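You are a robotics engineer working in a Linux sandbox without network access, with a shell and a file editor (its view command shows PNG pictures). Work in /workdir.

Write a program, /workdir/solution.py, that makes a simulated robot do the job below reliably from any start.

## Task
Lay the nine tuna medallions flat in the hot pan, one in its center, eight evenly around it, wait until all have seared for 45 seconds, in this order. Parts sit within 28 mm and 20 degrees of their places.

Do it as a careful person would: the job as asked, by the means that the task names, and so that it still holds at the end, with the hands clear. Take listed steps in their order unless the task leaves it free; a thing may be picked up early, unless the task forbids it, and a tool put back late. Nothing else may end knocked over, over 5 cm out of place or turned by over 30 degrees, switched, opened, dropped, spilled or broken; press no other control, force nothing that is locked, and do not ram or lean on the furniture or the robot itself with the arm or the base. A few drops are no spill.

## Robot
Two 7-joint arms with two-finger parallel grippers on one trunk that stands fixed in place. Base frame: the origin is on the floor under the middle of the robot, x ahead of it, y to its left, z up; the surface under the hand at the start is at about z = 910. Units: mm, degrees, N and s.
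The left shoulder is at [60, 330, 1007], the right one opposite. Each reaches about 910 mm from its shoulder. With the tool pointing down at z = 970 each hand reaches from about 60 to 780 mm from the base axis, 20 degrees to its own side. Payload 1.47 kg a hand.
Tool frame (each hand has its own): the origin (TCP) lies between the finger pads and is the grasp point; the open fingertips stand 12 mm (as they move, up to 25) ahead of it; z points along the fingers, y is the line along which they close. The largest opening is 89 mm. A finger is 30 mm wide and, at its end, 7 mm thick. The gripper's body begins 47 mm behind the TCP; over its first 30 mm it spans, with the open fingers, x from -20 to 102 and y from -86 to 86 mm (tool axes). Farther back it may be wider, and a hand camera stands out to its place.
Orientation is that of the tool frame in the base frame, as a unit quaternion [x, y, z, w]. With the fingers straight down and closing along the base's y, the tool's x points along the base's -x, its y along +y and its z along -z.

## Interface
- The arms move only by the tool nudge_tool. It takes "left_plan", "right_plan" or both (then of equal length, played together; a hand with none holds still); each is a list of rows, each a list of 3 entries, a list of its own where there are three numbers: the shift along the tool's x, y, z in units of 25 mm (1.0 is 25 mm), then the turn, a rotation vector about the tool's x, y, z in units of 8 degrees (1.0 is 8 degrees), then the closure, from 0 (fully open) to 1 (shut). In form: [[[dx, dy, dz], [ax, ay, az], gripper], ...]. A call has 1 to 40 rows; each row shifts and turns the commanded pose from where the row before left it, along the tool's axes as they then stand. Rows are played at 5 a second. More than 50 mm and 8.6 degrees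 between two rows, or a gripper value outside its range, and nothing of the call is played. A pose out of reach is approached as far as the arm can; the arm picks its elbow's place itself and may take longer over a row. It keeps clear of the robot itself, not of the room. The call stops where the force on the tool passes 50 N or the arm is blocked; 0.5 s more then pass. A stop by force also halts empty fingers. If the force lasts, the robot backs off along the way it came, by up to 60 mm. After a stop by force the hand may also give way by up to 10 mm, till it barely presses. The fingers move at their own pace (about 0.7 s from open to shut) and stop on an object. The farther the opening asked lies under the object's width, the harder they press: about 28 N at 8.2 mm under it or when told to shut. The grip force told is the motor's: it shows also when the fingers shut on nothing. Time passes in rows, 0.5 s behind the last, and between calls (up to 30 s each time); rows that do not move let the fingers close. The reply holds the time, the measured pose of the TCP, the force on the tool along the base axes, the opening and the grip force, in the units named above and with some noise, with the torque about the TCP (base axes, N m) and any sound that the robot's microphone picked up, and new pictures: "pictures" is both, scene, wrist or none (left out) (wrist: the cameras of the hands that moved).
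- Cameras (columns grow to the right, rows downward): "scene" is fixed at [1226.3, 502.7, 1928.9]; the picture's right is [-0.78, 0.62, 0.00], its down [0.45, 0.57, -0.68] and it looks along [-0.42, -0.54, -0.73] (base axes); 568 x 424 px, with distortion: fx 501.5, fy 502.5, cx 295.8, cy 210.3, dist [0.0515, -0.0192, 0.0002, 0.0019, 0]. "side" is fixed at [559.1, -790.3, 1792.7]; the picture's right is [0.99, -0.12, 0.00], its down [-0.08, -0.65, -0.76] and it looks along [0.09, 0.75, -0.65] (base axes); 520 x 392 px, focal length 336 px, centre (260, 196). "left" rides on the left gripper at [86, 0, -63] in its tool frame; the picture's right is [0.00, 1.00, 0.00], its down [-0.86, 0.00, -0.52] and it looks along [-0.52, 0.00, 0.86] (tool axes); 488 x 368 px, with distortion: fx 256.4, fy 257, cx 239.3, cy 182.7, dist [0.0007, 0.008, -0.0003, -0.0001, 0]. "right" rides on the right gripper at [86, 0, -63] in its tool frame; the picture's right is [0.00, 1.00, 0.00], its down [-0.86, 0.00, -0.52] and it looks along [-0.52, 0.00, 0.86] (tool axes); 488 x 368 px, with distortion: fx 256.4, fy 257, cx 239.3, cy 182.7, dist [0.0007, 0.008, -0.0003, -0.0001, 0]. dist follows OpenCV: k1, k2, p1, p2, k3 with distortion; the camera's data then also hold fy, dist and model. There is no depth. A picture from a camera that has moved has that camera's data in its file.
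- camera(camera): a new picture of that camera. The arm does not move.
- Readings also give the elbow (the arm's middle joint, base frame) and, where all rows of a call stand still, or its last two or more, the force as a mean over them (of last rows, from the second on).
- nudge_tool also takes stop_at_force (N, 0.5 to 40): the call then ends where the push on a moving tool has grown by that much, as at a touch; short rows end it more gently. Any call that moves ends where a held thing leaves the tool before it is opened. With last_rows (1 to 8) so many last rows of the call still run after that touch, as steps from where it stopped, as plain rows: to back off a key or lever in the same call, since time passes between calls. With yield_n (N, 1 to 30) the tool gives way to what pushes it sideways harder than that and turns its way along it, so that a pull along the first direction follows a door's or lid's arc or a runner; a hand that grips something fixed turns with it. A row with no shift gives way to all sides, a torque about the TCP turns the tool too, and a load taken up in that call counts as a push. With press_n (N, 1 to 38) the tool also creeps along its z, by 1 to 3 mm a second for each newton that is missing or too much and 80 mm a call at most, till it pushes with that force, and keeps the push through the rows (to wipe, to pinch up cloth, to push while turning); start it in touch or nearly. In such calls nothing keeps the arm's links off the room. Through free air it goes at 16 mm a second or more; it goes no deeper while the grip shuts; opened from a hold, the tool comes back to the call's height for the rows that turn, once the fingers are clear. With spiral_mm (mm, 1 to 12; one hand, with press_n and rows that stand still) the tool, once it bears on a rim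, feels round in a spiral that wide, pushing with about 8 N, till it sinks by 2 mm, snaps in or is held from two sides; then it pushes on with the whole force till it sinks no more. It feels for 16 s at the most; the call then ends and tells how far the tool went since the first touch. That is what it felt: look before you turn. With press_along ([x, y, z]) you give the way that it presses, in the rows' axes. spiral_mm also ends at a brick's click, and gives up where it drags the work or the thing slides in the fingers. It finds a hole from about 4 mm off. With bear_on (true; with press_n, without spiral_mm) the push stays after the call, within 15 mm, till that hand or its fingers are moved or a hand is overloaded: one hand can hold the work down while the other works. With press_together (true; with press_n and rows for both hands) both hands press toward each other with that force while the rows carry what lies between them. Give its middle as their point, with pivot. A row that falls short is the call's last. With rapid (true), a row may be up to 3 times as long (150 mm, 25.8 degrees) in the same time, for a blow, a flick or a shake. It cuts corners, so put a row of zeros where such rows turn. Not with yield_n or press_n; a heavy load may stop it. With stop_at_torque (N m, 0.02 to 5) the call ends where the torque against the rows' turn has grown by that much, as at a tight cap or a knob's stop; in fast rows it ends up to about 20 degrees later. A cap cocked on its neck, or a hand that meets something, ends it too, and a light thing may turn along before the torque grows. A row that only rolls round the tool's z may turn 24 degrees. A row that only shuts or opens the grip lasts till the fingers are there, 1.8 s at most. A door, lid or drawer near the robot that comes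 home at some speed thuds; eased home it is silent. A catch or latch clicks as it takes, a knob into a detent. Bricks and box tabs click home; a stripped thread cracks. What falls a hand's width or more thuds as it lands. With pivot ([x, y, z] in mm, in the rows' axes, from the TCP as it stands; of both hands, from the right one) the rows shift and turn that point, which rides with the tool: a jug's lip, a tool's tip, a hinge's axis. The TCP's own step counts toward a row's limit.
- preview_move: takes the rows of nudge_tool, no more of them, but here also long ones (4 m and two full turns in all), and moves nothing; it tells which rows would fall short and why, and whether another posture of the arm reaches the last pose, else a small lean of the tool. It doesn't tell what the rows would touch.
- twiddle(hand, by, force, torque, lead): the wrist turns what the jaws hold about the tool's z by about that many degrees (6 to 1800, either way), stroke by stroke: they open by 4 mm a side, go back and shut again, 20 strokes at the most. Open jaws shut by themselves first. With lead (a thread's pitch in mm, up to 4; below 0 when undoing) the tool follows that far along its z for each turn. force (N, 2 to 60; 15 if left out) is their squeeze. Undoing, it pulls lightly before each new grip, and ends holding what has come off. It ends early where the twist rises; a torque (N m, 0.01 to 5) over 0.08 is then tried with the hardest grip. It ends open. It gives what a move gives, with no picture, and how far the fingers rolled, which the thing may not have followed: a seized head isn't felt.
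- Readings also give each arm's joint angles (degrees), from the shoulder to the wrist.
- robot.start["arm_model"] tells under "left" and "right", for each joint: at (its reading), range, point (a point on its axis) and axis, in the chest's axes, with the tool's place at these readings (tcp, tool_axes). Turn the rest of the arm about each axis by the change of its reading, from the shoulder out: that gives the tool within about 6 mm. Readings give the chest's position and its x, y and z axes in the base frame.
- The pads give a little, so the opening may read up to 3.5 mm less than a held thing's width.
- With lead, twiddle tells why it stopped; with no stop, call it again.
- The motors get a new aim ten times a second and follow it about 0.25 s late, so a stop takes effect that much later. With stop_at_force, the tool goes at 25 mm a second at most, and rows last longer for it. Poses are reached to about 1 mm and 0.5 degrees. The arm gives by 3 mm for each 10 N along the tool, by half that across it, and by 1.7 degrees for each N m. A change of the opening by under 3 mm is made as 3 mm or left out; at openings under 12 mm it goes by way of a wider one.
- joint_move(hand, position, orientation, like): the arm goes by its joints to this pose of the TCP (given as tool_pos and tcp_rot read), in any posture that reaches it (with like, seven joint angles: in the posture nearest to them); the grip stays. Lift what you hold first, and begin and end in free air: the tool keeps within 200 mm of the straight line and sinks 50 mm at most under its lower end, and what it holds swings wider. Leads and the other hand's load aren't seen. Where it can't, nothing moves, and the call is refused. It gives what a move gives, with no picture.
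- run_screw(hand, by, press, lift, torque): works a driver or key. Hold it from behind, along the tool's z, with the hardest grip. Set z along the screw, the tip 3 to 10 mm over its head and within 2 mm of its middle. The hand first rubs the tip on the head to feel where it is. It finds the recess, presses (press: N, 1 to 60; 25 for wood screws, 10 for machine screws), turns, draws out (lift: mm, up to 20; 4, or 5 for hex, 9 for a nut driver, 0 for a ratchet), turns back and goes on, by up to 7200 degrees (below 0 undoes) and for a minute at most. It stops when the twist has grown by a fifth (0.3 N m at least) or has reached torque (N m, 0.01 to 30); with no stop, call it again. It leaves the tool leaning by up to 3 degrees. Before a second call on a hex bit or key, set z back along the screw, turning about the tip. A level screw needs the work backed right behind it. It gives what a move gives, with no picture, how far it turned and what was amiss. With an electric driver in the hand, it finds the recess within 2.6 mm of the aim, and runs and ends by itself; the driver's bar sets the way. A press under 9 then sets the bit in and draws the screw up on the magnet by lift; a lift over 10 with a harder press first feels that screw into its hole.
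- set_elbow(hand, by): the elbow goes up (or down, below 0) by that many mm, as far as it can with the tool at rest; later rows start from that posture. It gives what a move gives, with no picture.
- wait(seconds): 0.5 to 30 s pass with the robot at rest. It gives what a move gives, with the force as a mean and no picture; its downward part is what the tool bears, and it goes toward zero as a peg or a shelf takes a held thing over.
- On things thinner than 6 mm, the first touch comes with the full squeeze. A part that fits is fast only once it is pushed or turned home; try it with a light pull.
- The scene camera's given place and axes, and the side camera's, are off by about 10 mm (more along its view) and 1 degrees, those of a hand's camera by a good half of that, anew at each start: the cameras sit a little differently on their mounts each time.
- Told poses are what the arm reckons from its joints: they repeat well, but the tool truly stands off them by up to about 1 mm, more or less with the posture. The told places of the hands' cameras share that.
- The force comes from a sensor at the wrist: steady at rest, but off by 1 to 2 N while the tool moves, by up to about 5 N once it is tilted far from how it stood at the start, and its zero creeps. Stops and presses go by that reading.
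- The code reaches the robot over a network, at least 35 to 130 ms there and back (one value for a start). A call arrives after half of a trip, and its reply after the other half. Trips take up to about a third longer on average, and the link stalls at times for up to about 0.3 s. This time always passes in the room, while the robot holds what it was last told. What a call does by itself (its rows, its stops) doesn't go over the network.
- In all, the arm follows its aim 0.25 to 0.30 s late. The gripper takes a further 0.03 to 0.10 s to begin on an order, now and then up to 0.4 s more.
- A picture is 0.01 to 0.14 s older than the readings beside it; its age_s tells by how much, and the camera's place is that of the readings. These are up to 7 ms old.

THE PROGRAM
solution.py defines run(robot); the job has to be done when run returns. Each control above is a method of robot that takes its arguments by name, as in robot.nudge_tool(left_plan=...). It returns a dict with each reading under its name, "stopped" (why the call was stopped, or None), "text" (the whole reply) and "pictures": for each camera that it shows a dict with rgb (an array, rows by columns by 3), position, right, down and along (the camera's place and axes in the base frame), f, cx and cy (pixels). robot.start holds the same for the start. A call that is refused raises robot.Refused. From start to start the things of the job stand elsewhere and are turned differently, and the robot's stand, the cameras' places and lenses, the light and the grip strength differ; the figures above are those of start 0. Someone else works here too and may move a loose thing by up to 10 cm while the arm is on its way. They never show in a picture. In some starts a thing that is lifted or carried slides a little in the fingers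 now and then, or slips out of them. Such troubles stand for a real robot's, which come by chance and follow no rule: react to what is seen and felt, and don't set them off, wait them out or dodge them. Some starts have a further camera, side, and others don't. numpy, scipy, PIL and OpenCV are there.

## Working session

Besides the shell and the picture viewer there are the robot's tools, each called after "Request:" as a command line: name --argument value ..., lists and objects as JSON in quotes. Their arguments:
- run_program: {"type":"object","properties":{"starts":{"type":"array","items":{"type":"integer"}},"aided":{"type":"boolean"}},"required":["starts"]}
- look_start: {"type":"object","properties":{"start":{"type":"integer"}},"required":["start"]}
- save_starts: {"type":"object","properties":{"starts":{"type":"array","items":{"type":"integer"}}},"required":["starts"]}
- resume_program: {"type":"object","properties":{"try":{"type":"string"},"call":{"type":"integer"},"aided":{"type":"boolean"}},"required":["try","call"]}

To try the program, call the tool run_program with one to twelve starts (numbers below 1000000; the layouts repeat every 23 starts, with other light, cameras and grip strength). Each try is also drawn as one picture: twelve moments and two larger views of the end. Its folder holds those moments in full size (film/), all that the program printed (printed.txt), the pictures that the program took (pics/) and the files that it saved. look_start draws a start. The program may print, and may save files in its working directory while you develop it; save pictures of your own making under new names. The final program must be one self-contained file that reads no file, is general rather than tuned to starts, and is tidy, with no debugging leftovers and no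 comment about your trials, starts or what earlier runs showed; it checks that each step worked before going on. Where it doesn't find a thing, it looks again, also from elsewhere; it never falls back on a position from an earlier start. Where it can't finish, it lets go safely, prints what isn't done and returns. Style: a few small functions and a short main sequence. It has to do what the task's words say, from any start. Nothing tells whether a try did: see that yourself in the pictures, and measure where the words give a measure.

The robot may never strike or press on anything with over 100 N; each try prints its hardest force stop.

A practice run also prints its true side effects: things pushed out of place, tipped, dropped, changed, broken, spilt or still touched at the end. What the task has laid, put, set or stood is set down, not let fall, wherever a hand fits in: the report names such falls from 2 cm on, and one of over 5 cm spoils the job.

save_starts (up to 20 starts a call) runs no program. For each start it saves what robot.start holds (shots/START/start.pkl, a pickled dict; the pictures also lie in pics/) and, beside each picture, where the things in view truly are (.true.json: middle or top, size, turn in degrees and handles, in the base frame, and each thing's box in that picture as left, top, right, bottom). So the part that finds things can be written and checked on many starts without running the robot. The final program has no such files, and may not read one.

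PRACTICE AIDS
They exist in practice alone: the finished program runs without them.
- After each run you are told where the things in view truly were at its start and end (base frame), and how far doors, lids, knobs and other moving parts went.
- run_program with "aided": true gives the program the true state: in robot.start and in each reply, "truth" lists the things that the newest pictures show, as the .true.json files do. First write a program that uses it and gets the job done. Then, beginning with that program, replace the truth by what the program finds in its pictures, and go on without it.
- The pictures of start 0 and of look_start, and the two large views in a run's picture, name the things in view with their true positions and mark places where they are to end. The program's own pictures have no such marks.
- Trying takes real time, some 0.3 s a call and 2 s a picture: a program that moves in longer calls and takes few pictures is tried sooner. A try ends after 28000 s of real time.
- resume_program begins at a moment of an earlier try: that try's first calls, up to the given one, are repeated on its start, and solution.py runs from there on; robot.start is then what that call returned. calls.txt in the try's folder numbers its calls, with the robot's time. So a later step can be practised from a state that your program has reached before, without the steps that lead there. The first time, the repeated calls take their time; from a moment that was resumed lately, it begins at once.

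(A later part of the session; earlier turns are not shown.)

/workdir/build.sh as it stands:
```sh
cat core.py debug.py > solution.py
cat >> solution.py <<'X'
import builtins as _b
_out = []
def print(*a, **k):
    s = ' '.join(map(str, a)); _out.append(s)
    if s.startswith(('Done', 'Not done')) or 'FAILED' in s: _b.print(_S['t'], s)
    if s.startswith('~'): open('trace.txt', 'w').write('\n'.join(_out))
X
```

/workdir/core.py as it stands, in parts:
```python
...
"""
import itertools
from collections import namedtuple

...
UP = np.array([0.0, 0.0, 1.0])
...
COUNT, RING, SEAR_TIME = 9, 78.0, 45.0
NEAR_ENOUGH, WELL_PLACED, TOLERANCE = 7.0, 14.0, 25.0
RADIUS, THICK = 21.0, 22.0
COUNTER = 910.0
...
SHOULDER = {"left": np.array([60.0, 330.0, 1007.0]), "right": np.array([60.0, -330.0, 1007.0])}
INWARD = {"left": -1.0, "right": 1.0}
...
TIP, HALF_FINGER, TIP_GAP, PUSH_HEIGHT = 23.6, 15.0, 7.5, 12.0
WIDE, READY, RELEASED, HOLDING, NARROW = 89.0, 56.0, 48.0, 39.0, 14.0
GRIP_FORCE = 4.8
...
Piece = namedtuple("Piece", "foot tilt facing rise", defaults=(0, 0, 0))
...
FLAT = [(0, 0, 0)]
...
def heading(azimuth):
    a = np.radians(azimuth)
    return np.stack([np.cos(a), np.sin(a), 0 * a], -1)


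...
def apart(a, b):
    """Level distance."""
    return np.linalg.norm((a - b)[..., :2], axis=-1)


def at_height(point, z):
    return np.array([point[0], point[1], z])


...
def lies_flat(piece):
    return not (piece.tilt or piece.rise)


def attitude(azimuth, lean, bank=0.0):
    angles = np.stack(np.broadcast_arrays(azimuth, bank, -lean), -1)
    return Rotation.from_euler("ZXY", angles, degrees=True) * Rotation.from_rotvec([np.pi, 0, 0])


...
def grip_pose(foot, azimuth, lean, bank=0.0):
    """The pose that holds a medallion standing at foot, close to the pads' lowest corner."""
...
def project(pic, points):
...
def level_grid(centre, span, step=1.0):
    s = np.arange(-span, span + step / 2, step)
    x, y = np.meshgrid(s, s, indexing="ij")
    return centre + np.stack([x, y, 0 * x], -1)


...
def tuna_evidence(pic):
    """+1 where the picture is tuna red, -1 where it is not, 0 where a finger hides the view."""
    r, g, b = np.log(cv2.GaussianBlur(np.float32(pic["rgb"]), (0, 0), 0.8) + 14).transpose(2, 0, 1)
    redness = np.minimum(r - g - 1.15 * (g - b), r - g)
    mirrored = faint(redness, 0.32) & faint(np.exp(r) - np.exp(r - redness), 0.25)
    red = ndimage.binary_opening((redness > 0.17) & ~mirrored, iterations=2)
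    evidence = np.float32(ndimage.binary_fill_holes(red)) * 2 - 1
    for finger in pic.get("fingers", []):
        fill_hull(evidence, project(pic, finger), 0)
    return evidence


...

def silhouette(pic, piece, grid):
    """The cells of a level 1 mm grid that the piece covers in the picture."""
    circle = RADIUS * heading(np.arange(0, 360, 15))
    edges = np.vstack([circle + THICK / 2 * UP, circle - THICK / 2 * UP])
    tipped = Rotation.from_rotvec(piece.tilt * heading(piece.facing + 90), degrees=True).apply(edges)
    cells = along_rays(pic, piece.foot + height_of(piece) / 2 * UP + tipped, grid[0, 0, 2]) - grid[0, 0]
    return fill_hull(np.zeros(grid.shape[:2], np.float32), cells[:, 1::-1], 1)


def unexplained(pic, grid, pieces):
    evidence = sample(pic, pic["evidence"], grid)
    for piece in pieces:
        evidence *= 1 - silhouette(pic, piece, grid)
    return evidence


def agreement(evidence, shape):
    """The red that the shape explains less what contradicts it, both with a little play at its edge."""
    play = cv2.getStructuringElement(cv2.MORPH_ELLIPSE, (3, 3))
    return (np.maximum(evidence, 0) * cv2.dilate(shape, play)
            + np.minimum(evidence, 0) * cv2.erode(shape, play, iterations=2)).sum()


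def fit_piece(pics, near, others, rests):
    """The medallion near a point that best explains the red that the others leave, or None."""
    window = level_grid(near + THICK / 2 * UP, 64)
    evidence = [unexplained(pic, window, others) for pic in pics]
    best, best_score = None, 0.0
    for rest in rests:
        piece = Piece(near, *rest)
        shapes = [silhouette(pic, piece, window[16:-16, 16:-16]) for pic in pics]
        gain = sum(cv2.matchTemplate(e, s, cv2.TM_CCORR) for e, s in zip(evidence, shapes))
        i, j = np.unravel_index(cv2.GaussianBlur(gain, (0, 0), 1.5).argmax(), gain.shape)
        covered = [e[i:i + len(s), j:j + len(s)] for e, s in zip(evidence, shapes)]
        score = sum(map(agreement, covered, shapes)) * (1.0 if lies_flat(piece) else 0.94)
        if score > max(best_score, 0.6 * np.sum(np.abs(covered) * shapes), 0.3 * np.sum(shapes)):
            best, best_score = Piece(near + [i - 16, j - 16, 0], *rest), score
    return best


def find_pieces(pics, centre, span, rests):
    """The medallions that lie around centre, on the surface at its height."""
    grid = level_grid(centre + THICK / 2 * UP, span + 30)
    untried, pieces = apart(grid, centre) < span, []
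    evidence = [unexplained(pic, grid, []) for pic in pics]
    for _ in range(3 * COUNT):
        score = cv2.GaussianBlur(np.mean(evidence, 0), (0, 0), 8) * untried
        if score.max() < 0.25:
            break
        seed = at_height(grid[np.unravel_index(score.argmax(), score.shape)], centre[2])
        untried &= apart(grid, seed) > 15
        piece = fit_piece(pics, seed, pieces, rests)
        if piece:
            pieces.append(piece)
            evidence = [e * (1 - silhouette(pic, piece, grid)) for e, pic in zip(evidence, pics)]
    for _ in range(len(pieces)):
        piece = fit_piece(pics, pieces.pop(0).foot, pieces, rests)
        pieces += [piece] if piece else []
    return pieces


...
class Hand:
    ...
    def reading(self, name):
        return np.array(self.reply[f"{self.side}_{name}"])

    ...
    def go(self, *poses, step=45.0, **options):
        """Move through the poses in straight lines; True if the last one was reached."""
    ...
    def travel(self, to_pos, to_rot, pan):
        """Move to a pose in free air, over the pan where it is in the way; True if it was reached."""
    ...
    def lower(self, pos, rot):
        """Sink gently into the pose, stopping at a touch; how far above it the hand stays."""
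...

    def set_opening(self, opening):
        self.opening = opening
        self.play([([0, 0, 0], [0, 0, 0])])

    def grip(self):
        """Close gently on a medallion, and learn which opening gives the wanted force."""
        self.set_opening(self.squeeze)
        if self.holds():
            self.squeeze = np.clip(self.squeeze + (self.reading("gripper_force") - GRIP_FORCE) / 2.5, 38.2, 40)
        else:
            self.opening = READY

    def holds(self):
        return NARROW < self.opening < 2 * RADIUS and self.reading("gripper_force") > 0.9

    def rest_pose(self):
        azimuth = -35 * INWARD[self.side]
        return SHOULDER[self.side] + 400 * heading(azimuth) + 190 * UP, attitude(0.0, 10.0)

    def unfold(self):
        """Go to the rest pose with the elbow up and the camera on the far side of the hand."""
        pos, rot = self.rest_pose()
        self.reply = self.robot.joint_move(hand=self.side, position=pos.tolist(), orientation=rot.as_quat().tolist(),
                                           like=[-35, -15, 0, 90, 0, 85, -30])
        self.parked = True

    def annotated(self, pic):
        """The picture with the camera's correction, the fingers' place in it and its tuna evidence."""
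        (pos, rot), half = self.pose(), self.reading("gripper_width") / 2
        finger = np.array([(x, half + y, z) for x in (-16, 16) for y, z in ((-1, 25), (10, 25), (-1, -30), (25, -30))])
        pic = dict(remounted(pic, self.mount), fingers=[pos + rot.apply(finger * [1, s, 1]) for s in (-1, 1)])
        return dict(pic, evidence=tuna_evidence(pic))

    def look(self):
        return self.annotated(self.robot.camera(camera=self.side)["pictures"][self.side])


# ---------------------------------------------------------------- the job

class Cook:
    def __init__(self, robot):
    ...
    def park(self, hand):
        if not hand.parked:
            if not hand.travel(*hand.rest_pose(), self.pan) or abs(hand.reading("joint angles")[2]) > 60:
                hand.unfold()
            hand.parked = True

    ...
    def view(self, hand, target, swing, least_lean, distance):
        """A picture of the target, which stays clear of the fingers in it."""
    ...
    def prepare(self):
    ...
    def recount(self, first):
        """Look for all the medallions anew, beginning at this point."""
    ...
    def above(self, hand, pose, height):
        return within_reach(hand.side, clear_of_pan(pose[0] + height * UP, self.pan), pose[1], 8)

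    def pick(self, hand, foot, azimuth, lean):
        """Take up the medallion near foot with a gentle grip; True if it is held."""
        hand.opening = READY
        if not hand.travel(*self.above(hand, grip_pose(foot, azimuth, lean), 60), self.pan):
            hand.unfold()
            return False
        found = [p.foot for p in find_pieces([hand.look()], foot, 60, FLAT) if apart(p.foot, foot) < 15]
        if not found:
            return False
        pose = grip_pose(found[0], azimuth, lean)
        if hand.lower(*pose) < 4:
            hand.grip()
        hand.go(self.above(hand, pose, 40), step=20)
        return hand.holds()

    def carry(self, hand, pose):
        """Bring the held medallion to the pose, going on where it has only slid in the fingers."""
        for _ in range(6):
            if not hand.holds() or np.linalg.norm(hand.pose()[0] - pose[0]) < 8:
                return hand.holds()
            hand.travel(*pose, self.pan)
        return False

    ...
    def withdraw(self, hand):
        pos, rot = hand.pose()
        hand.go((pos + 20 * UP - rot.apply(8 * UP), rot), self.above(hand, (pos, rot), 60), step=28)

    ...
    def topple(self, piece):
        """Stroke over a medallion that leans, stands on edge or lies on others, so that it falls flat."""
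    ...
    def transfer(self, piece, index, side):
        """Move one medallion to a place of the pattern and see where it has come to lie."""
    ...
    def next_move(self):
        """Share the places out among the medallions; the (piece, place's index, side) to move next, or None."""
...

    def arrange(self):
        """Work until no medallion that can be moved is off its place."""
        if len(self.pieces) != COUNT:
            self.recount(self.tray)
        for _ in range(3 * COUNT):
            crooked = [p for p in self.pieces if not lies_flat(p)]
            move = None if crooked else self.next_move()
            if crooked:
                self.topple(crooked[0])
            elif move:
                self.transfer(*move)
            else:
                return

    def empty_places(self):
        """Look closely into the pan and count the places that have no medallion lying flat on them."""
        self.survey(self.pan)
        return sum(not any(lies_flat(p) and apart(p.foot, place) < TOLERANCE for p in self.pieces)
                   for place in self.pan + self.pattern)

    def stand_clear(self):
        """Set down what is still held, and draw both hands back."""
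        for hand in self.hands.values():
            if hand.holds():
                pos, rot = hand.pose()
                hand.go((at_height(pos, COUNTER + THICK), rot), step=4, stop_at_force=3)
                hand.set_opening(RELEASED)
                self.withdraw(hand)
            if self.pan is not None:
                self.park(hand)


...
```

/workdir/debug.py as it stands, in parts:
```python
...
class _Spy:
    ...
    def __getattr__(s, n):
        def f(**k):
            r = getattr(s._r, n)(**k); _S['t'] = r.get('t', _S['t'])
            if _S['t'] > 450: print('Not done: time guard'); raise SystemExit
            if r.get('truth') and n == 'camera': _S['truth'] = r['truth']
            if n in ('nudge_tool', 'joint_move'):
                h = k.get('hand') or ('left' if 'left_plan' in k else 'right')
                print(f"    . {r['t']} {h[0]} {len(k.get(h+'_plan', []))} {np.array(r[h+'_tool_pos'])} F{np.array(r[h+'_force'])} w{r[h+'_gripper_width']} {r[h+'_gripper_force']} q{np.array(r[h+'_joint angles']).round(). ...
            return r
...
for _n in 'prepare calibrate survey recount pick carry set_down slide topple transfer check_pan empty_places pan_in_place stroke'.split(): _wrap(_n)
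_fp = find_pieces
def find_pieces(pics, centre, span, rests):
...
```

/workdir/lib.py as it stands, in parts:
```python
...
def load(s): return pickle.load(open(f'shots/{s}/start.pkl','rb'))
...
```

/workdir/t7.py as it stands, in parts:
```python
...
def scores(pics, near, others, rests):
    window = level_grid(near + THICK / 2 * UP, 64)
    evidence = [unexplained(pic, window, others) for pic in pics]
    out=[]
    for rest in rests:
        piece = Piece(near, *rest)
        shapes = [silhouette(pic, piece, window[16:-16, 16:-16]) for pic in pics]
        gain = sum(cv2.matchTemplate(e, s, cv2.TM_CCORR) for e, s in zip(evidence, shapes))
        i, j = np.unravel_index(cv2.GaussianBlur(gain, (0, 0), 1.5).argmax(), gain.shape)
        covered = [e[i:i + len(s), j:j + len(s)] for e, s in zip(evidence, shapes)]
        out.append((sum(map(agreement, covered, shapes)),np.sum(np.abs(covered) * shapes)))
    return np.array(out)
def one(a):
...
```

```bash
cd /workdir; time python t7.py 1 '013*' '014*'; cat gr.py; cat exp.py | head -50
```

```text
013_start13 13.9 9 miss 0 single [9, 9, 9] [[0.73, 0.95, 1.05, 0.0, 0.0]]
013_start8 256.0 9 miss 0 single [8, 9, 9] [[0.72, 1.01, 2.0, 0.0, 0.0], [0.71, 1.02, 2.24, 0.0, 0.0]]
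014_start1 268.2 9 miss 0 single [9, 9, 9] [[0.69, 1.04, 0.0, 0.0, 0.0]]
014_start11 23.5 8 miss 1 single [8, 6, 8] [[0.72, 0.94, 3.38, 0.0, 0.0], [0.59, 0.94, 6.43, 0.0, 1.0], [0.65, 0.96, 1.15, 0.0, 0.0]]
014_start11 239.5 6 miss 0 single [3, 6, 6] [[0.72, 0.94, 1.0, 0.0, 0.0], [0.74, 0.94, 1.0, 0.0, 0.0], [0.64, 0.99, 0.0, 0.0, 0.0], [0.74, 0.95, 1.41, 0.0, 0.0], [0.62, 1.02, 2.0, 0.0, 0.0]]
014_start11 291.0 7 miss 0 single [3, 7, 7] [[0.72, 0.94, 1.0, 0.0, 0.0], [0.73, 0.94, 1.0, 0.0, 0.0], [0.64, 0.98, 0.0, 0.0, 0.0], [0.6, 1.04, 1.41, 0.0, 0.0], [0.62, 1.03, 2.0, 0.0, 0.0], [0.74, 0.94, 1.41, 0.0, 0.0]]
014_start11 334.2 8 miss 0 single [4, 8, 7] [[0.72, 0.95, 1.0, 0.0, 0.0], [0.75, 0.95, 1.0, 0.0, 0.0], [0.64, 1.01, 0.0, 0.0, 0.0], [0.63, 1.03, 2.0, 0.0, 0.0], [0.74, 0.95, 0.0, 0.0, 0.0], [0.6, 1.06, 1.41, 0.0, 0.0]]
014_start11 383.5 9 miss 0 single [5, 9, 9] [[0.72, 0.95, 1.0, 0.0, 0.0], [0.61, 1.04, 1.0, 0.0, 0.0], [0.7, 0.96, 2.24, 0.0, 0.0], [0.73, 0.95, 2.0, 0.0, 0.0], [0.75, 0.95, 1.41, 0.0, 0.0], [0.62, 1.04, 2.0, 0.0, 0.0], [0.63, 1.01, 0.0, 0.0, 0.0]]
014_start11 392.1 9 miss 0 single [5, 9, 8] [[0.72, 0.94, 1.41, 0.0, 0.0], [0.74, 0.94, 2.0, 0.0, 0.0], [0.61, 1.03, 1.0, 0.0, 0.0], [0.63, 1.03, 2.0, 0.0, 0.0], [0.69, 0.94, 2.24, 0.0, 0.0], [0.63, 1.0, 0.0, 0.0, 0.0], [0.75, 0.94, 1.0, 0.0, 0.0]]
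014_start16 14.0 9 miss 0 single [8, 7, 9] [[0.72, 0.93, 3.0, 0.0, 0.0], [0.68, 0.92, 3.41, 0.0, 0.0], [0.63, 0.93, 2.05, 0.0, 0.0]]
014_start16 25.9 9 miss 0 single [8, 8, 9] [[0.7, 0.95, 1.62, 0.0, 0.0]]
014_start17 13.6 9 miss 0 single [9, 9, 9] [[0.69, 0.95, 0.17, 0.0, 0.0]]
014_start17 201.3 2 miss 0 single [2, 1, 2] [[0.72, 0.94, 3.21, 0.0, 0.0]]
014_start3 14.7 9 miss 0 single [9, 7, 9] [[0.69, 0.93, 0.12, 0.0, 0.0], [0.63, 0.93, 1.3, 0.0, 0.0]]
014_start3 27.0 9 miss 0 single [8, 7, 9] [[0.74, 0.93, 1.09, 0.0, 0.0], [0.73, 0.93, 0.12, 0.0, 0.0], [0.67, 0.97, 0.92, 0.0, 0.0]]
014_start3 159.3 5 miss 0 single [5, 3, 5] [[0.72, 0.99, 1.88, 0.0, 0.0], [0.65, 0.99, 1.06, 0.0, 0.0], [0.75, 0.93, 2.22, 0.0, 0.0], [0.65, 1.0, 2.48, 0.0, 0.0]]
014_start3 238.6 7 miss 0 single [7, 7, 7] [[0.69, 0.99, 3.16, 0.0, 0.0], [0.64, 1.02, 2.24, 0.0, 0.0], [0.7, 0.99, 2.0, 0.0, 0.0]]
014_start3 308.5 9 miss 0 single [9, 9, 9] [[0.69, 1.0, 3.16, 0.0, 0.0], [0.64, 1.03, 2.24, 0.0, 0.0], [0.71, 0.99, 1.0, 0.0, 0.0]]
014_start5 13.9 9 miss 0 single [9, 8, 9] [[0.75, 0.93, 0.95, 0.0, 0.0], [0.64, 0.93, 0.95, 0.0, 0.0]]
014_start5 25.6 9 miss 0 single [8, 7, 9] [[0.71, 0.93, 3.01, 0.0, 0.0]]
014_start5 286.1 9 miss 0 single [9, 9, 9] [[0.72, 0.99, 0.0, 0.0, 0.0], [0.72, 1.0, 1.41, 0.0, 0.0]]
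60 sets 442 flat: cover [0.59 0.66 0.85 0.93 0.97] odd/flat [0.894 0.927 0.953 0.995 1.056] err [1.7 3.4 6.4]
import re,glob,sys,numpy as np
for f in sorted(sum([glob.glob(f'runs/{g}/trace.txt') for g in sys.argv[1:]],[])):
    L=open(f).read().split('\n'); sq={'l':39.,'r':39.}; out=[]
    for i,l in enumerate(L):
        if ' pick ' in l and l[0]=='>':
            seq=[]
            for m in L[i+1:]:
                if m[0]!=' ': break
                g=re.match(r'\s+\. ([\d.]+) (\w) (\d+) .* w([\d.]+) ([\d.]+) q',m); seq.append((float(g[1]),g[2],int(g[3]),float(g[4]),float(g[5])))
            k=[j for j,x in enumerate(seq) if x[3]<45]
            if k:
                a,b=seq[k[0]],seq[-1]; h=a[1]
                out.append(f"{h}{sq[h]:.1f}:{seq[k[0]-1][3]}>{a[3]}/{a[4]}/{b[4]}")
                if a[4]>0.9: sq[h]=np.clip(sq[h]+(a[4]-4.8)/2.5,38.2,40)
    print(f[9:-10],*out)

def run(robot):
    side = min(SHOULDER, key=lambda s: robot.start[s + "_tool_pos"][2])
    def rows(ws): return robot.nudge_tool(**{side + "_plan": [[[0, 0, 0], [0, 0, 0], 1 - w / 89] for w in ws]})
    def f(r): return f"{r[side + '_gripper_width']}/{r[side + '_gripper_force']}" + ('!' if r['stopped'] else '')
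    for c in (39.5, 39.25, 38.7, 38.3, 37.5, 36, 0):
        out = []
        for _ in range(6 if c > 38 else 2):
            rows([56])
            r = rows([c])
            out.append(f(r) + ' ' + f(robot.wait(seconds=0.5 if c else 4)))
        print(c, ' | '.join(out))
    rows([56])
real	1m13.969s
user	2m20.018s
sys	0m1.052s
```

```bash
cd /workdir; cat > t9.py <<'X'
import pickle, sys, glob, numpy as np, cv2
from core import *
ims=[]
for run,t,k in [a.split(':') for a in sys.argv[1:]]:
    L=pickle.load(open(f'runs/{run}/log.pkl','rb')); e=min(L,key=lambda e:abs(e['t']-float(t))); p=e['pics'][int(k)]
    c=project(p,e['centre'][None])[0].astype(int); x0=np.clip(c[0]-140,0,488-280); y0=np.clip(c[1]-100,0,368-200)
    r, g, b = np.log(cv2.GaussianBlur(np.float32(p["rgb"]), (0, 0), 0.8) + 14).transpose(2, 0, 1)
    R=np.minimum(r - g - 1.15 * (g - b), r - g)
    row=[p['rgb'][...,::-1],cv2.applyColorMap(np.uint8(np.clip(R+.2,0,.8)/.8*255),cv2.COLORMAP_TURBO),cv2.cvtColor(np.uint8(tuna_evidence(p)*110+120),cv2.COLOR_GRAY2BGR)]
    ims.append(np.hstack([cv2.resize(np.ascontiguousarray(a[y0:y0+200,x0:x0+280]),None,fx=1.8,fy=1.8,interpolation=cv2.INTER_NEAREST) for a in row]))
cv2.imwrite('v/s2.png',np.vstack(ims))
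X
python t9.py 014_start11:383:0 014_start11:383:1 014_start11:23:1 014_start3:14:1
```

```text
(no output)
```

View /workdir/v/s2.png

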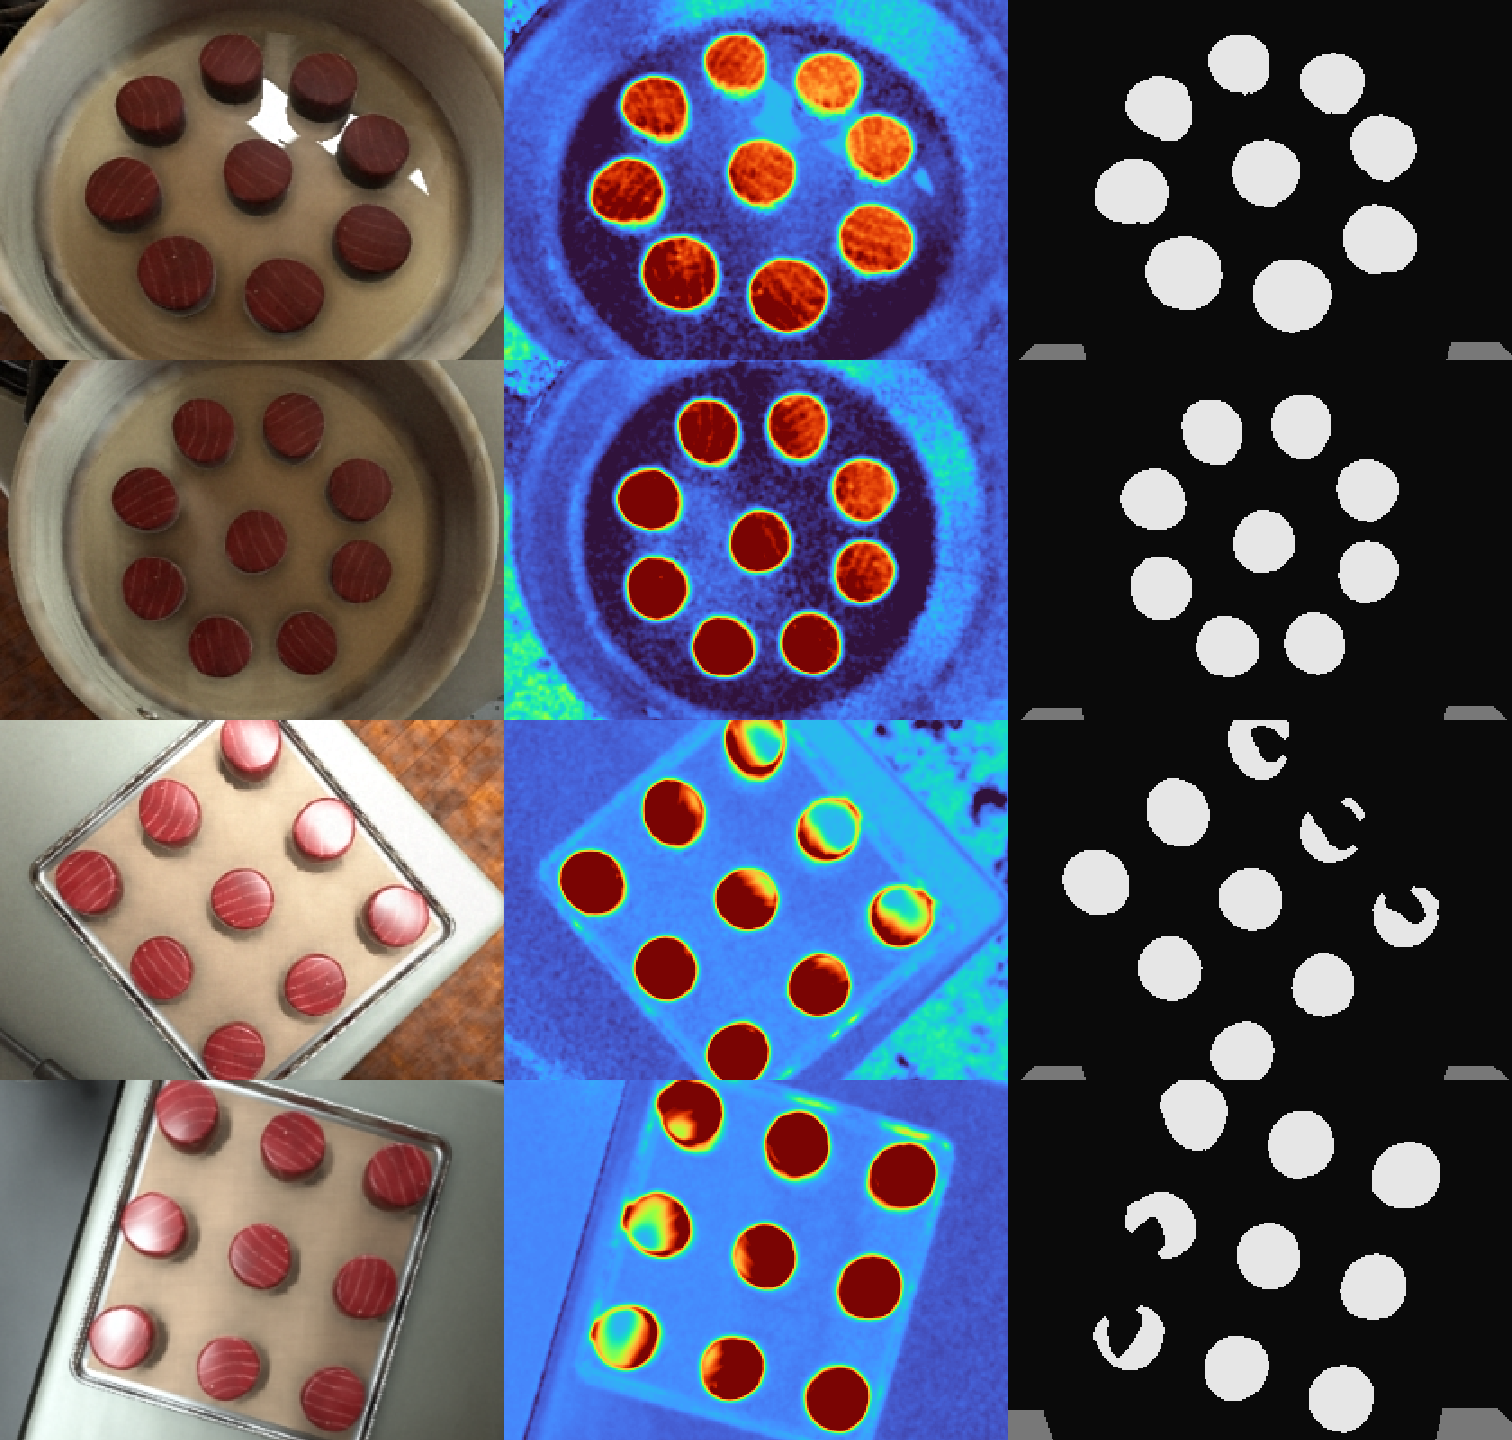

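```bash
cd /workdir; python - <<'X'
s=open('core.py').read()
s=s.replace('RADIUS, THICK = 21.0, 22.0','RADIUS, THICK, SEARED = 21.0, 22.0, 12.0')
s=s.replace('''    """+1 where the picture is tuna red, -1 where it is not, 0 where a finger hides the view."""''','''    """+1 where the picture is tuna red, -1 where it is not, 0 where glare or a finger hides the view."""''')
s=s.replace('''    evidence = np.float32(ndimage.binary_fill_holes(red)) * 2 - 1
''','''    glare = (r > np.log(215)) & (redness > -0.02) & ndimage.binary_dilation(red, iterations=14)
    evidence = np.float32(np.select([ndimage.binary_fill_holes(red), glare], [1, 0], -1))
''')
s=s.replace('''def silhouette(pic, piece, grid):
    """The cells of a level 1 mm grid that the piece covers in the picture."""
    circle = RADIUS * heading(np.arange(0, 360, 15))
    edges = np.vstack([circle + THICK / 2 * UP, circle - THICK / 2 * UP])
''','''def silhouette(pic, piece, grid, seared=0.0):
    """The cells of a level 1 mm grid that the piece, less a seared layer, covers in the picture."""
    circle = RADIUS * heading(np.arange(0, 360, 15))
    edges = np.vstack([circle + THICK / 2 * UP, circle + (seared - THICK / 2) * UP])
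''')
old=s[s.index('def agreement('):s.index('def find_pieces(')]
new='''def best_shift(pics, evidence, piece, grid):
    """The shift of the piece that fits best, the red it then explains less what contradicts it, and the most."""
    def overlap(image, shape):
        return cv2.matchTemplate(image, shape, cv2.TM_CCORR)

    play = cv2.getStructuringElement(cv2.MORPH_ELLIPSE, (3, 3))
    views = [(np.maximum(e, 0), np.maximum(-e, 0), silhouette(pic, piece, grid), silhouette(pic, piece, grid, SEARED))
             for pic, e in zip(pics, evidence)]
    gain = sum(overlap(red, whole) - overlap(other, raw) for red, other, whole, raw in views)
    i, j = np.unravel_index(cv2.GaussianBlur(gain, (0, 0), 1.5).argmax(), gain.shape)
    under = np.s_[i:i + len(grid), j:j + len(grid)]
    explained, against, area = np.sum([[red[under] * cv2.dilate(whole, play),
                                        other[under] * cv2.erode(raw, play, iterations=2), whole]
                                       for red, other, whole, raw in views], (0, 2, 3))
    shift = np.array([i - len(gain) // 2, j - len(gain) // 2, 0])
    return shift, explained, against, area


def fit_piece(pics, near, others, rests):
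    """The medallion near a point that best explains the red that the others leave, or None."""
    window = level_grid(near + THICK / 2 * UP, 64)
    evidence = [unexplained(pic, window, others) for pic in pics]
    best, best_score = None, 0.0
    for rest in rests:
        piece = Piece(near, *rest)
        shift, explained, against, area = best_shift(pics, evidence, piece, window[16:-16, 16:-16])
        score = (explained - against) * (1.0 if lies_flat(piece) else 0.95)
        if score > max(best_score, 0.3 * area) and against < 0.2 * explained:
            best, best_score = Piece(near + shift, *rest), score
    return best


'''
s=s.replace(old,new)
open('core.py','w').write(s)
t=open('t7.py').read()
old=t[t.index("        shapes = ["):t.index("    return np.array(out)")]
t=t.replace(old,'''        _,ex,ag,ar=best_shift(pics,evidence,piece,window[16:-16,16:-16]); out.append((ex-ag,ex))
''').replace('0.75','0.9').replace('1.04','1.015')
open('t7.py','w').write(t)
X
time python t7.py 1 '012*' '013*' '014*'; python t9.py 014_start11:383:0 014_start16:14:1 014_start11:23:1 014_start3:14:1
```

```text
014_start16 25.9 9 miss 0 single [9, 8, 9] [[0.91, 1.03, 2.45, 0.0, 0.0]]
132 sets 711 flat: cover [0.91 0.97 1.   1.   1.  ] odd/flat [0.949 0.963 0.981 0.996 1.027] err [2.4 4.3 8.5]
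real	3m13.652s
user	6m9.146s
sys	0m0.493s
```

```bash
cd /workdir; cat > t10.py <<'X'
import pickle, sys, glob, numpy as np, cv2, importlib
from multiprocessing import Pool
C=importlib.import_module(sys.argv[1])
def one(e):
    cv2.setNumThreads(1)
    pics=[dict(p,evidence=C.tuna_evidence(p)) for p in e['pics']]
    T=np.array([t['centre'] for t in e['truth']]).reshape(-1,3); out=[]
    if not len(T): return out
    for k,ps in enumerate([[p] for p in pics]+[pics]):
        for p in C.find_pieces(ps,e['centre'],e['span'],C.FLAT):
            d=(p.foot-T[C.apart(T,p.foot).argmin()])[:2]; a=(p.foot-ps[0]['position'])[:2]; a/=np.linalg.norm(a)
            out.append((k,e['centre'][2]>920,np.linalg.norm(d),d@a))
    return out
if __name__=='__main__':
    jobs=[e for g in sys.argv[2:] for f in sorted(glob.glob(f'runs/{g}/log.pkl')) for e in pickle.load(open(f,'rb'))]
    A=np.array(sum(Pool(2).map(one,jobs),[]),float)
    for pan in (0,1):
        for k in range(4):
            B=A[(A[:,0]==k)&(A[:,1]==pan)]; print('pan' if pan else 'tray',k,len(B),'err',np.percentile(B[:,2],[50,95,100]).round(1),'along',B[:,3].mean().round(1),B[:,3].std().round(1))
X
python t10.py core_v2 '013*' '014*'; python t10.py core '013*' '014*'
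```

```text
tray 0 283 err [1.9 4.  8.4] along -0.4 1.7
tray 1 269 err [1.6 3.6 5.2] along -0.3 1.6
tray 2 282 err [1.9 3.6 4.7] along -0.0 1.5
tray 3 287 err [1.8 3.5 5.2] along -0.2 1.4
pan 0 134 err [2.  4.5 5.4] along -0.0 1.9
pan 1 154 err [1.4 3.2 4. ] along -0.5 1.4
pan 2 152 err [1.4 3.2 4.2] along -0.6 1.4
pan 3 154 err [1.4 3.2 3.6] along -0.2 1.4
tray 0 288 err [ 2.5  5.4 11.5] along -1.8 2.1
tray 1 288 err [1.9 3.9 7.2] along -1.0 1.6
tray 2 284 err [2.2 4.2 6.8] along -1.1 1.6
tray 3 289 err [2.1 4.  8.5] along -0.8 1.7
pan 0 154 err [2.2 5.5 7.1] along -1.5 2.1
pan 1 154 err [2.  4.  5.4] along -1.3 1.5
pan 2 154 err [2.2 4.2 5.4] along -1.6 1.6
pan 3 154 err [2.  4.2 5.4] along -0.8 1.8
```

```bash
cd /workdir; python - <<'X'
s=open('core.py').read()
old=s[s.index('def best_shift('):s.index('def fit_piece(')]
new='''def best_shift(pics, evidence, piece, grid):
    """The piece's best fitting shift, and there the red it explains, the area against it and its whole area."""
    shapes = [silhouette(pic, piece, grid) for pic in pics]
    gain = sum(cv2.matchTemplate(e, s, cv2.TM_CCORR) for e, s in zip(evidence, shapes))
    i, j = np.unravel_index(cv2.GaussianBlur(gain, (0, 0), 1.5).argmax(), gain.shape)
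    covered = np.array(evidence)[:, i:i + len(grid), j:j + len(grid)]
    play = cv2.getStructuringElement(cv2.MORPH_ELLIPSE, (3, 3))
    explained = np.maximum(covered, 0) * [cv2.dilate(shape, play) for shape in shapes]
    against = np.maximum(-covered, 0) * [cv2.erode(silhouette(pic, piece, grid, SEARED), play, iterations=2)
                                         for pic in pics]
    return np.array([i - len(gain) // 2, j - len(gain) // 2, 0]), explained.sum(), against.sum(), np.sum(shapes)


'''
s=s.replace(old,new)
open('core.py','w').write(s)
X
python t10.py core '013*' '014*';  python t7.py 1 '013*' '014*'; ls runs/*/log.pkl
```

```text
tray 0 288 err [2.1 4.3 8.4] along 0.1 1.9
tray 1 288 err [1.7 3.8 5.2] along -0.2 1.6
tray 2 284 err [1.9 3.8 4.8] along 0.1 1.5
tray 3 289 err [1.9 3.5 5.2] along -0.0 1.5
pan 0 154 err [2.  5.1 7.6] along 0.2 2.2
pan 1 154 err [1.4 3.2 4. ] along -0.5 1.4
pan 2 154 err [1.4 3.2 4.2] along -0.6 1.4
pan 3 154 err [1.4 3.2 3.6] along -0.2 1.4
014_start16 25.9 9 miss 0 single [9, 8, 9] [[0.9, 1.03, 1.62, 0.0, 0.0]]
014_start3 238.6 7 miss 0 single [7, 7, 7] [[0.95, 1.02, 3.16, 0.0, 0.0]]
014_start4 74.9 8 miss 0 single [8, 8, 7] [[0.93, 1.04, 3.88, 0.0, 0.0]]
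60 sets 443 flat: cover [0.9  0.95 0.99 1.   1.  ] odd/flat [0.944 0.955 0.976 0.997 1.036] err [1.9 3.4 5.2]
runs/006_start0/log.pkl
runs/008_start0/log.pkl
runs/009_start0/log.pkl
runs/012_start0/log.pkl
runs/012_start13/log.pkl
runs/012_start8/log.pkl
runs/013_start0/log.pkl
runs/013_start13/log.pkl
runs/013_start8/log.pkl
runs/014_start1/log.pkl
runs/014_start11/log.pkl
runs/014_start16/log.pkl
runs/014_start17/log.pkl
runs/014_start2/log.pkl
runs/014_start3/log.pkl
runs/014_start4/log.pkl
runs/014_start5/log.pkl
runs/014_start6/log.pkl
runs/014_start7/log.pkl
```

```bash
cd /workdir; python t7.py 2 '006*' '008*' '009*' 2>&1 | tail -20; python t9.py 014_start4:74.9:0 014_start4:74.9:1 014_start4:74.9:2
```

```text
                    ~~~~^^^^^^^^^^^^^^^
    return list(map(*args))
  File "/workdir/t7.py", line 16, in one
    pics=[dict(p,evidence=tuna_evidence(p)) for p in e['pics']]
                                                     ~^^^^^^^^
KeyError: 'pics'
"""

The above exception was the direct cause of the following exception:

Traceback (most recent call last):
  File "/workdir/t7.py", line 30, in <module>
    R=Pool(4).map(one,jobs)
KeyError: 'pics'
```

View /workdir/v/s2.png

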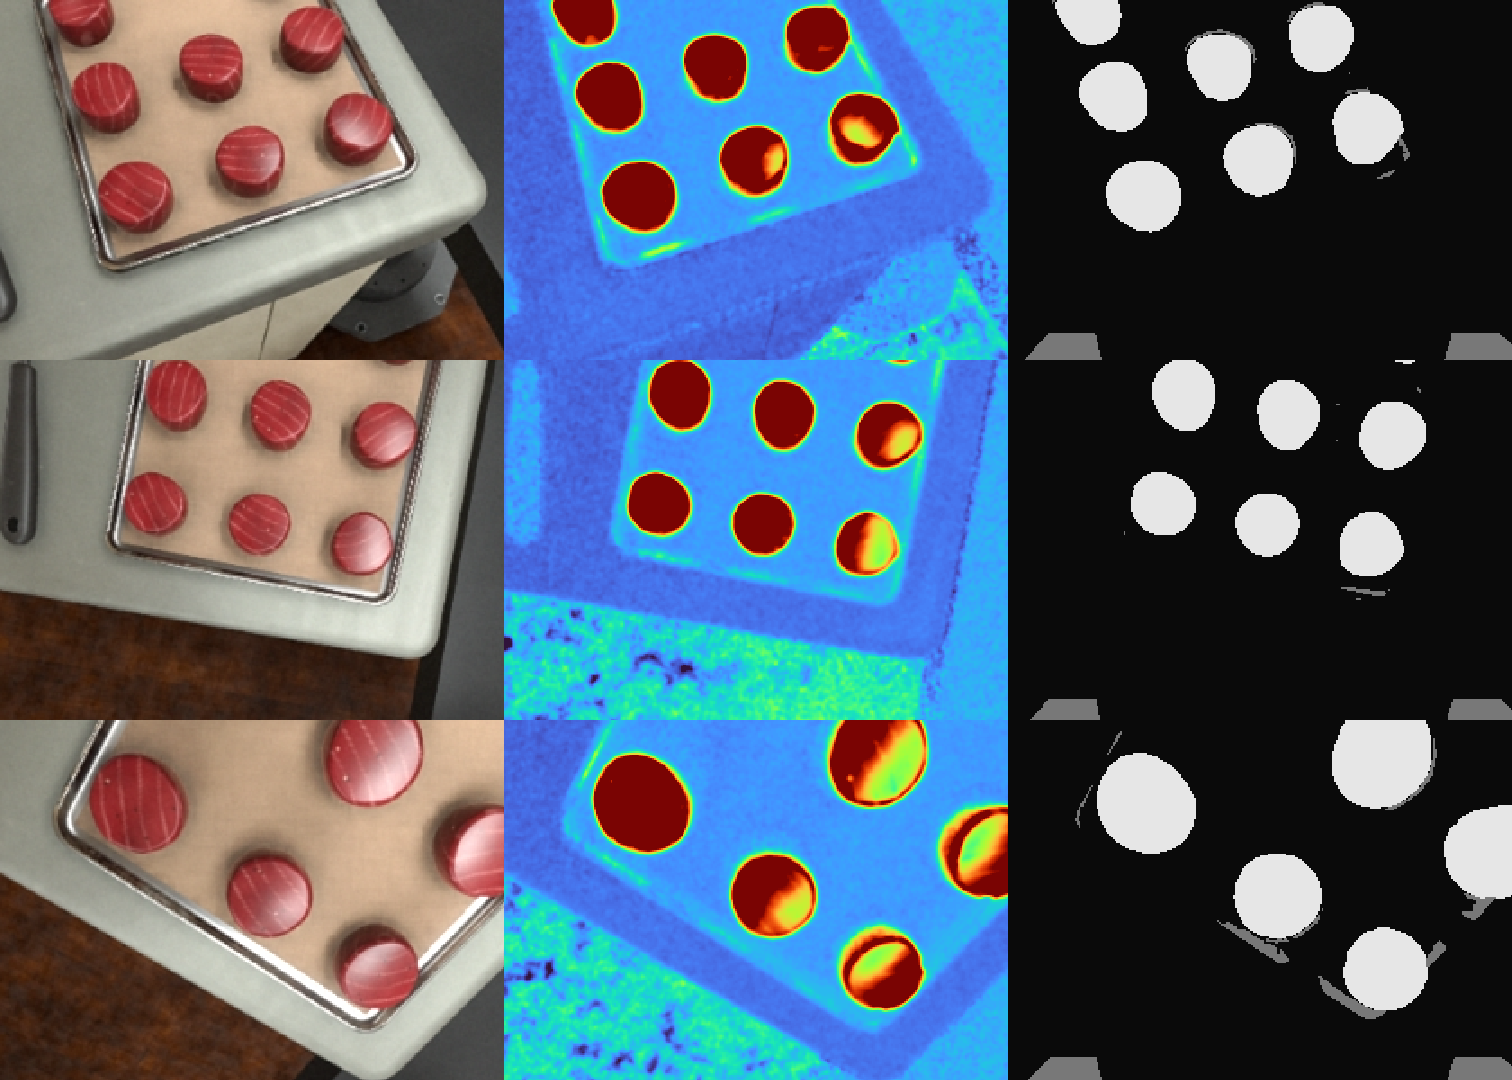

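```bash
cd /workdir; python - <<'X'
s=open('core.py').read()
def rep(a,b):
    global s
    assert s.count(a)==1,(s.count(a),a)
    s=s.replace(a,b)
def between(a,b,new):
    global s
    i=s.index(a); j=s.index(b,i) if b else len(s)
    s=s[:i]+new+s[j:]
rep('else 0.95)','else 0.945)')
rep('89.0, 56.0, 48.0, 39.0, 14.0','89.0, 56.0, 48.0, 38.9, 14.0')
between('    def set_opening(','    def holds(','''    def set_opening(self, opening):
        self.opening = opening
        for _ in range(3):
            self.play([([0, 0, 0], [0, 0, 0])])
            if abs(self.reading("gripper_width") - opening) < 3.5:
                return

    def grip(self):
        """Close gently on a medallion."""
        self.set_opening(self.squeeze)
        if not self.holds():
            self.set_opening(READY)

    def tune_grip(self):
        """Learn from the present hold which opening gives the wanted force."""
        change = 0.15 * (self.reading("gripper_force") - GRIP_FORCE)
        self.squeeze = np.clip(self.squeeze + change, HOLDING - 0.4, HOLDING + 0.25)

''')
between('    def pick(','    def carry(','''    def pick(self, hand, foot, azimuth, lean):
        """Take up the medallion near foot with a gentle grip; True if it is held."""
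        hand.opening = READY
        if not hand.travel(*self.above(hand, grip_pose(foot, azimuth, lean), 60), self.pan):
            hand.unfold()
            return False
        found = hand.sees(foot, 0, 15)
        if not found:
            return False
        pose = grip_pose(found[0], azimuth, lean)
        if hand.lower(*pose) < 4 and not hand.sees(found[0], 9, 30):
            hand.grip()
        hand.go(self.above(hand, pose, 40), step=20)
        if hand.holds():
            hand.tune_grip()
        return hand.holds()

''')
rep('''        return self.annotated(self.robot.camera(camera=self.side)["pictures"][self.side])
''','''        return self.annotated(self.robot.camera(camera=self.side)["pictures"][self.side])

    def sees(self, foot, nearest, farthest):
        """Where the camera now sees medallions within these distances from foot."""
        return [p.foot for p in find_pieces([self.look()], foot, 60, FLAT) if nearest <= apart(p.foot, foot) < farthest]
''')
between('    def arrange(','    def empty_places(','''    def arrange(self):
        """Work until no medallion that can be moved is off its place."""
        if len(self.pieces) != COUNT:
            self.recount(self.tray)
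        strokes = 0
        for _ in range(2 * COUNT):
            crooked = [p for p in self.pieces if not lies_flat(p)]
            if crooked and strokes < 3:
                self.topple(crooked[0])
                strokes += 1
                continue
            move, strokes = self.next_move(), 0
            if not move:
                return
            self.transfer(*move)

''')
between('    def stand_clear(',None,'''    def fill_pan(self):
        """Lay the medallions and put right what a close look shows; how many places stay empty."""
        for _ in range(3):
            self.arrange()
            empty = self.empty_places()
            if not empty:
                break
        return empty

    def stand_clear(self):
        """Set down what is still held, and draw both hands back."""
        for hand in self.hands.values():
            with contextlib.suppress(self.robot.Refused):
                if hand.holds():
                    pos, rot = hand.pose()
                    hand.go((at_height(pos, COUNTER + THICK), rot), step=4, stop_at_force=3)
                    hand.set_opening(RELEASED)
                    self.withdraw(hand)
                if self.pan is not None:
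                    self.park(hand)


def sear(robot):
    until = robot.wait(seconds=0.5)["t"] + SEAR_TIME
    while robot.wait(seconds=SEAR_TIME / 3)["t"] < until:
        pass


def run(robot):
    cook = Cook(robot)
    try:
        cook.prepare()
        empty = cook.fill_pan()
    except (Trouble, robot.Refused) as reason:
        print(f"Not done: the medallions are not all laid and seared, as {reason}.")
        return
    finally:
        cook.stand_clear()
    sear(robot)
    if empty:
        print(f"Not done: {empty} of the {COUNT} places in the pan have no medallion lying flat on them.")
    else:
        print(f"Done: all {COUNT} medallions lie in their places and have seared for {SEAR_TIME:.0f} s.")
''')
rep('import itertools\n','import contextlib\nimport itertools\n')
open('core.py','w').write(s)
d=open('debug.py').read()
d=d.replace("_S['t'] > 450","_S['t'] > 900")
d=d.replace("_fp = find_pieces","""_sees = Hand.sees
def _s2(s, foot, a, b):
    r = _sees(s, foot, 0, 99); print('   sees', a, [(f - foot)[:2] for f in r if apart(f, foot) < 35]); return [f for f in r if a <= apart(f, foot) < b]
Hand.sees = _s2
_fp = find_pieces""")
open('debug.py','w').write(d)
X
sh build.sh; python -c "import solution"; python - <<'X'
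import json,glob,numpy as np
# tall things per layout
for s in range(23):
    seen={}
    for f in glob.glob(f'/workdir/shots/{s}/**/*.true.json',recursive=True):
        T=json.load(open(f)); T=T if isinstance(T,list) else T.get('things',T)
        for t in T:
            c=t.get('centre') or t.get('top')
            if c and t.get('size') and c[2]+t['size'][2]/2>1020: seen[t['name']+str(round(c[0]))]=(t['name'],[round(x) for x in c[:2]],round(c[2]+t['size'][2]/2))
    print(s,list(seen.values()))
X
```

```text
0 [('saute pan', [942, 56], 1054)]
1 [('saute pan', [942, 156], 1054)]
2 [('saute pan', [942, 56], 1054)]
3 [('saute pan', [942, 156], 1054)]
4 [('saute pan', [942, 56], 1054)]
5 [('saute pan', [942, 56], 1054)]
6 [('saute pan', [942, 156], 1054)]
7 [('saute pan', [942, 56], 1054)]
8 [('saute pan', [644, 342], 1054)]
9 [('saute pan', [942, 56], 1054)]
10 [('saute pan', [942, 56], 1054)]
11 [('saute pan', [644, 342], 1054)]
12 [('saute pan', [942, 56], 1054)]
13 [('saute pan', [942, 6], 1054)]
14 [('saute pan', [942, 6], 1054)]
15 [('saute pan', [942, 56], 1054)]
16 [('saute pan', [942, -44], 1054)]
17 [('saute pan', [942, -44], 1054)]
18 [('saute pan', [942, 156], 1054)]
19 [('saute pan', [644, 342], 1054)]
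20 [('saute pan', [942, 6], 1054)]
21 [('saute pan', [942, 56], 1054)]
22 [('saute pan', [942, -44], 1054)]
```

```bash
cd /workdir; ls shots/0 shots/0/* | head -30; python - <<'X'
import glob,cv2,numpy as np
ims=[]
for s in (0,3,8,13,16,11):
    f=glob.glob(f'/workdir/shots/{s}/**/*scene.png',recursive=True)[0]; ims.append(cv2.imread(f))
cv2.imwrite('/workdir/v/s2.png',np.vstack([np.hstack(ims[:3]),np.hstack(ims[3:])]))
X
```

```text
shots/0/start.pkl

shots/0:
pics
start.pkl

shots/0/pics:
000_left.json
000_left.png
000_left.true.json
000_right.json
000_right.png
000_right.true.json
000_scene.json
000_scene.png
000_scene.true.json
000_side.json
000_side.png
000_side.true.json
```

View /workdir/v/s2.png

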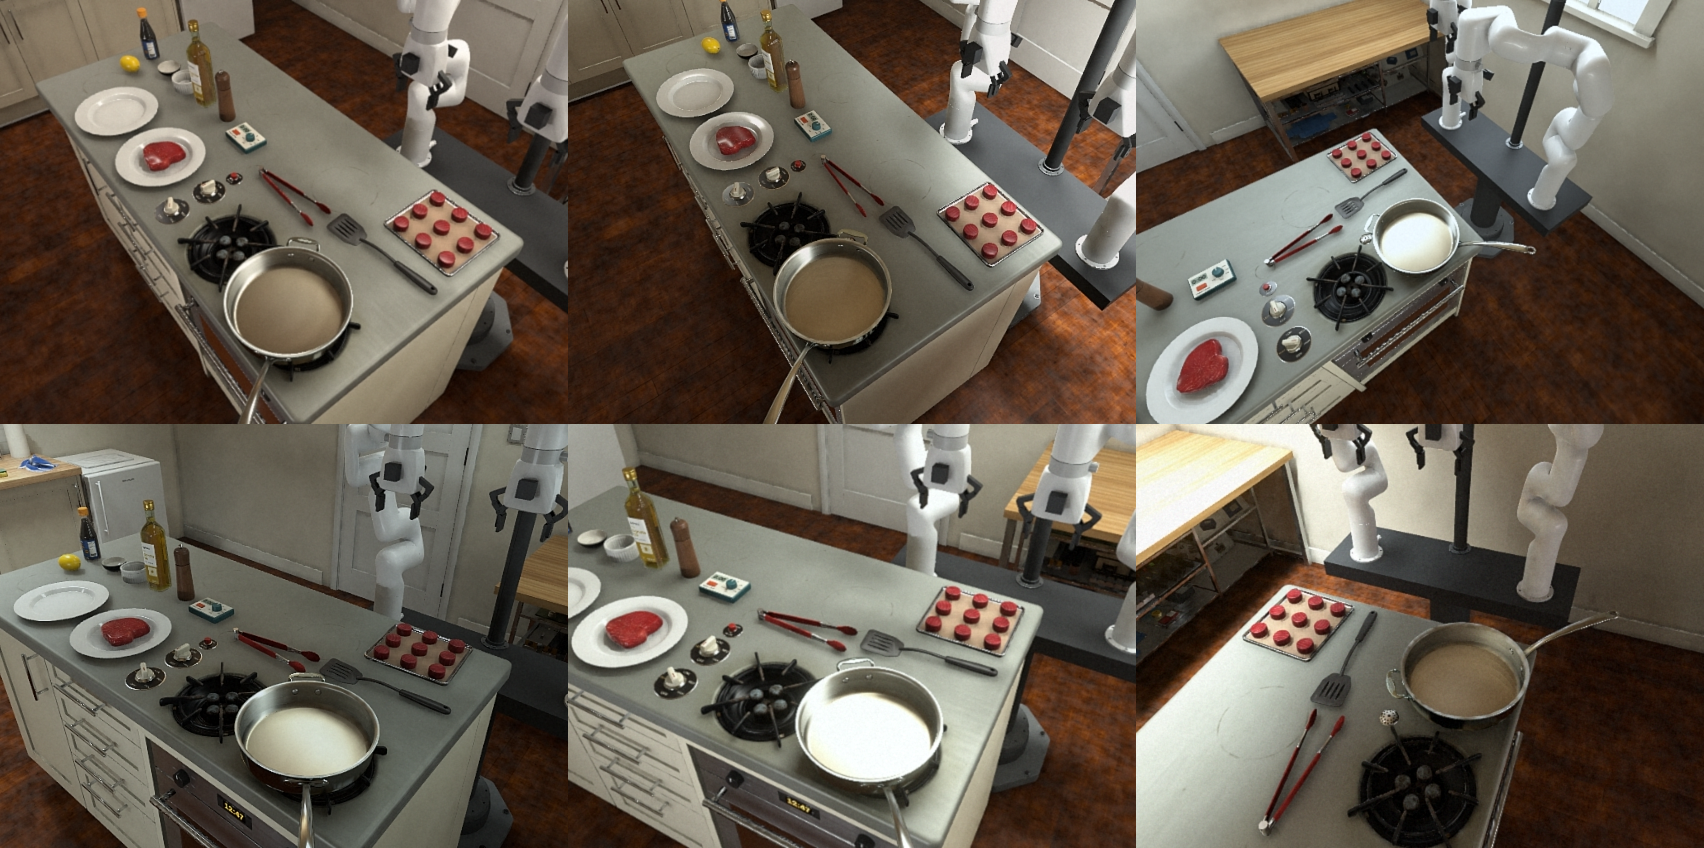

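```bash
cd /workdir; python - <<'X'
s=open('core.py').read()
s=s.replace('''        azimuth = -35 * INWARD[self.side]
        return SHOULDER[self.side] + 400 * heading(azimuth) + 190 * UP, attitude(0.0, 10.0)''','''        return SHOULDER[self.side] + 380 * heading(-27 * INWARD[self.side]) + 190 * UP, attitude(0.0, 10.0)''')
open('core.py','w').write(s)
X
sh build.sh; grep -n "380 \*" solution.py
```

```text
460:        return SHOULDER[self.side] + 380 * heading(-27 * INWARD[self.side]) + 190 * UP, attitude(0.0, 10.0)
```

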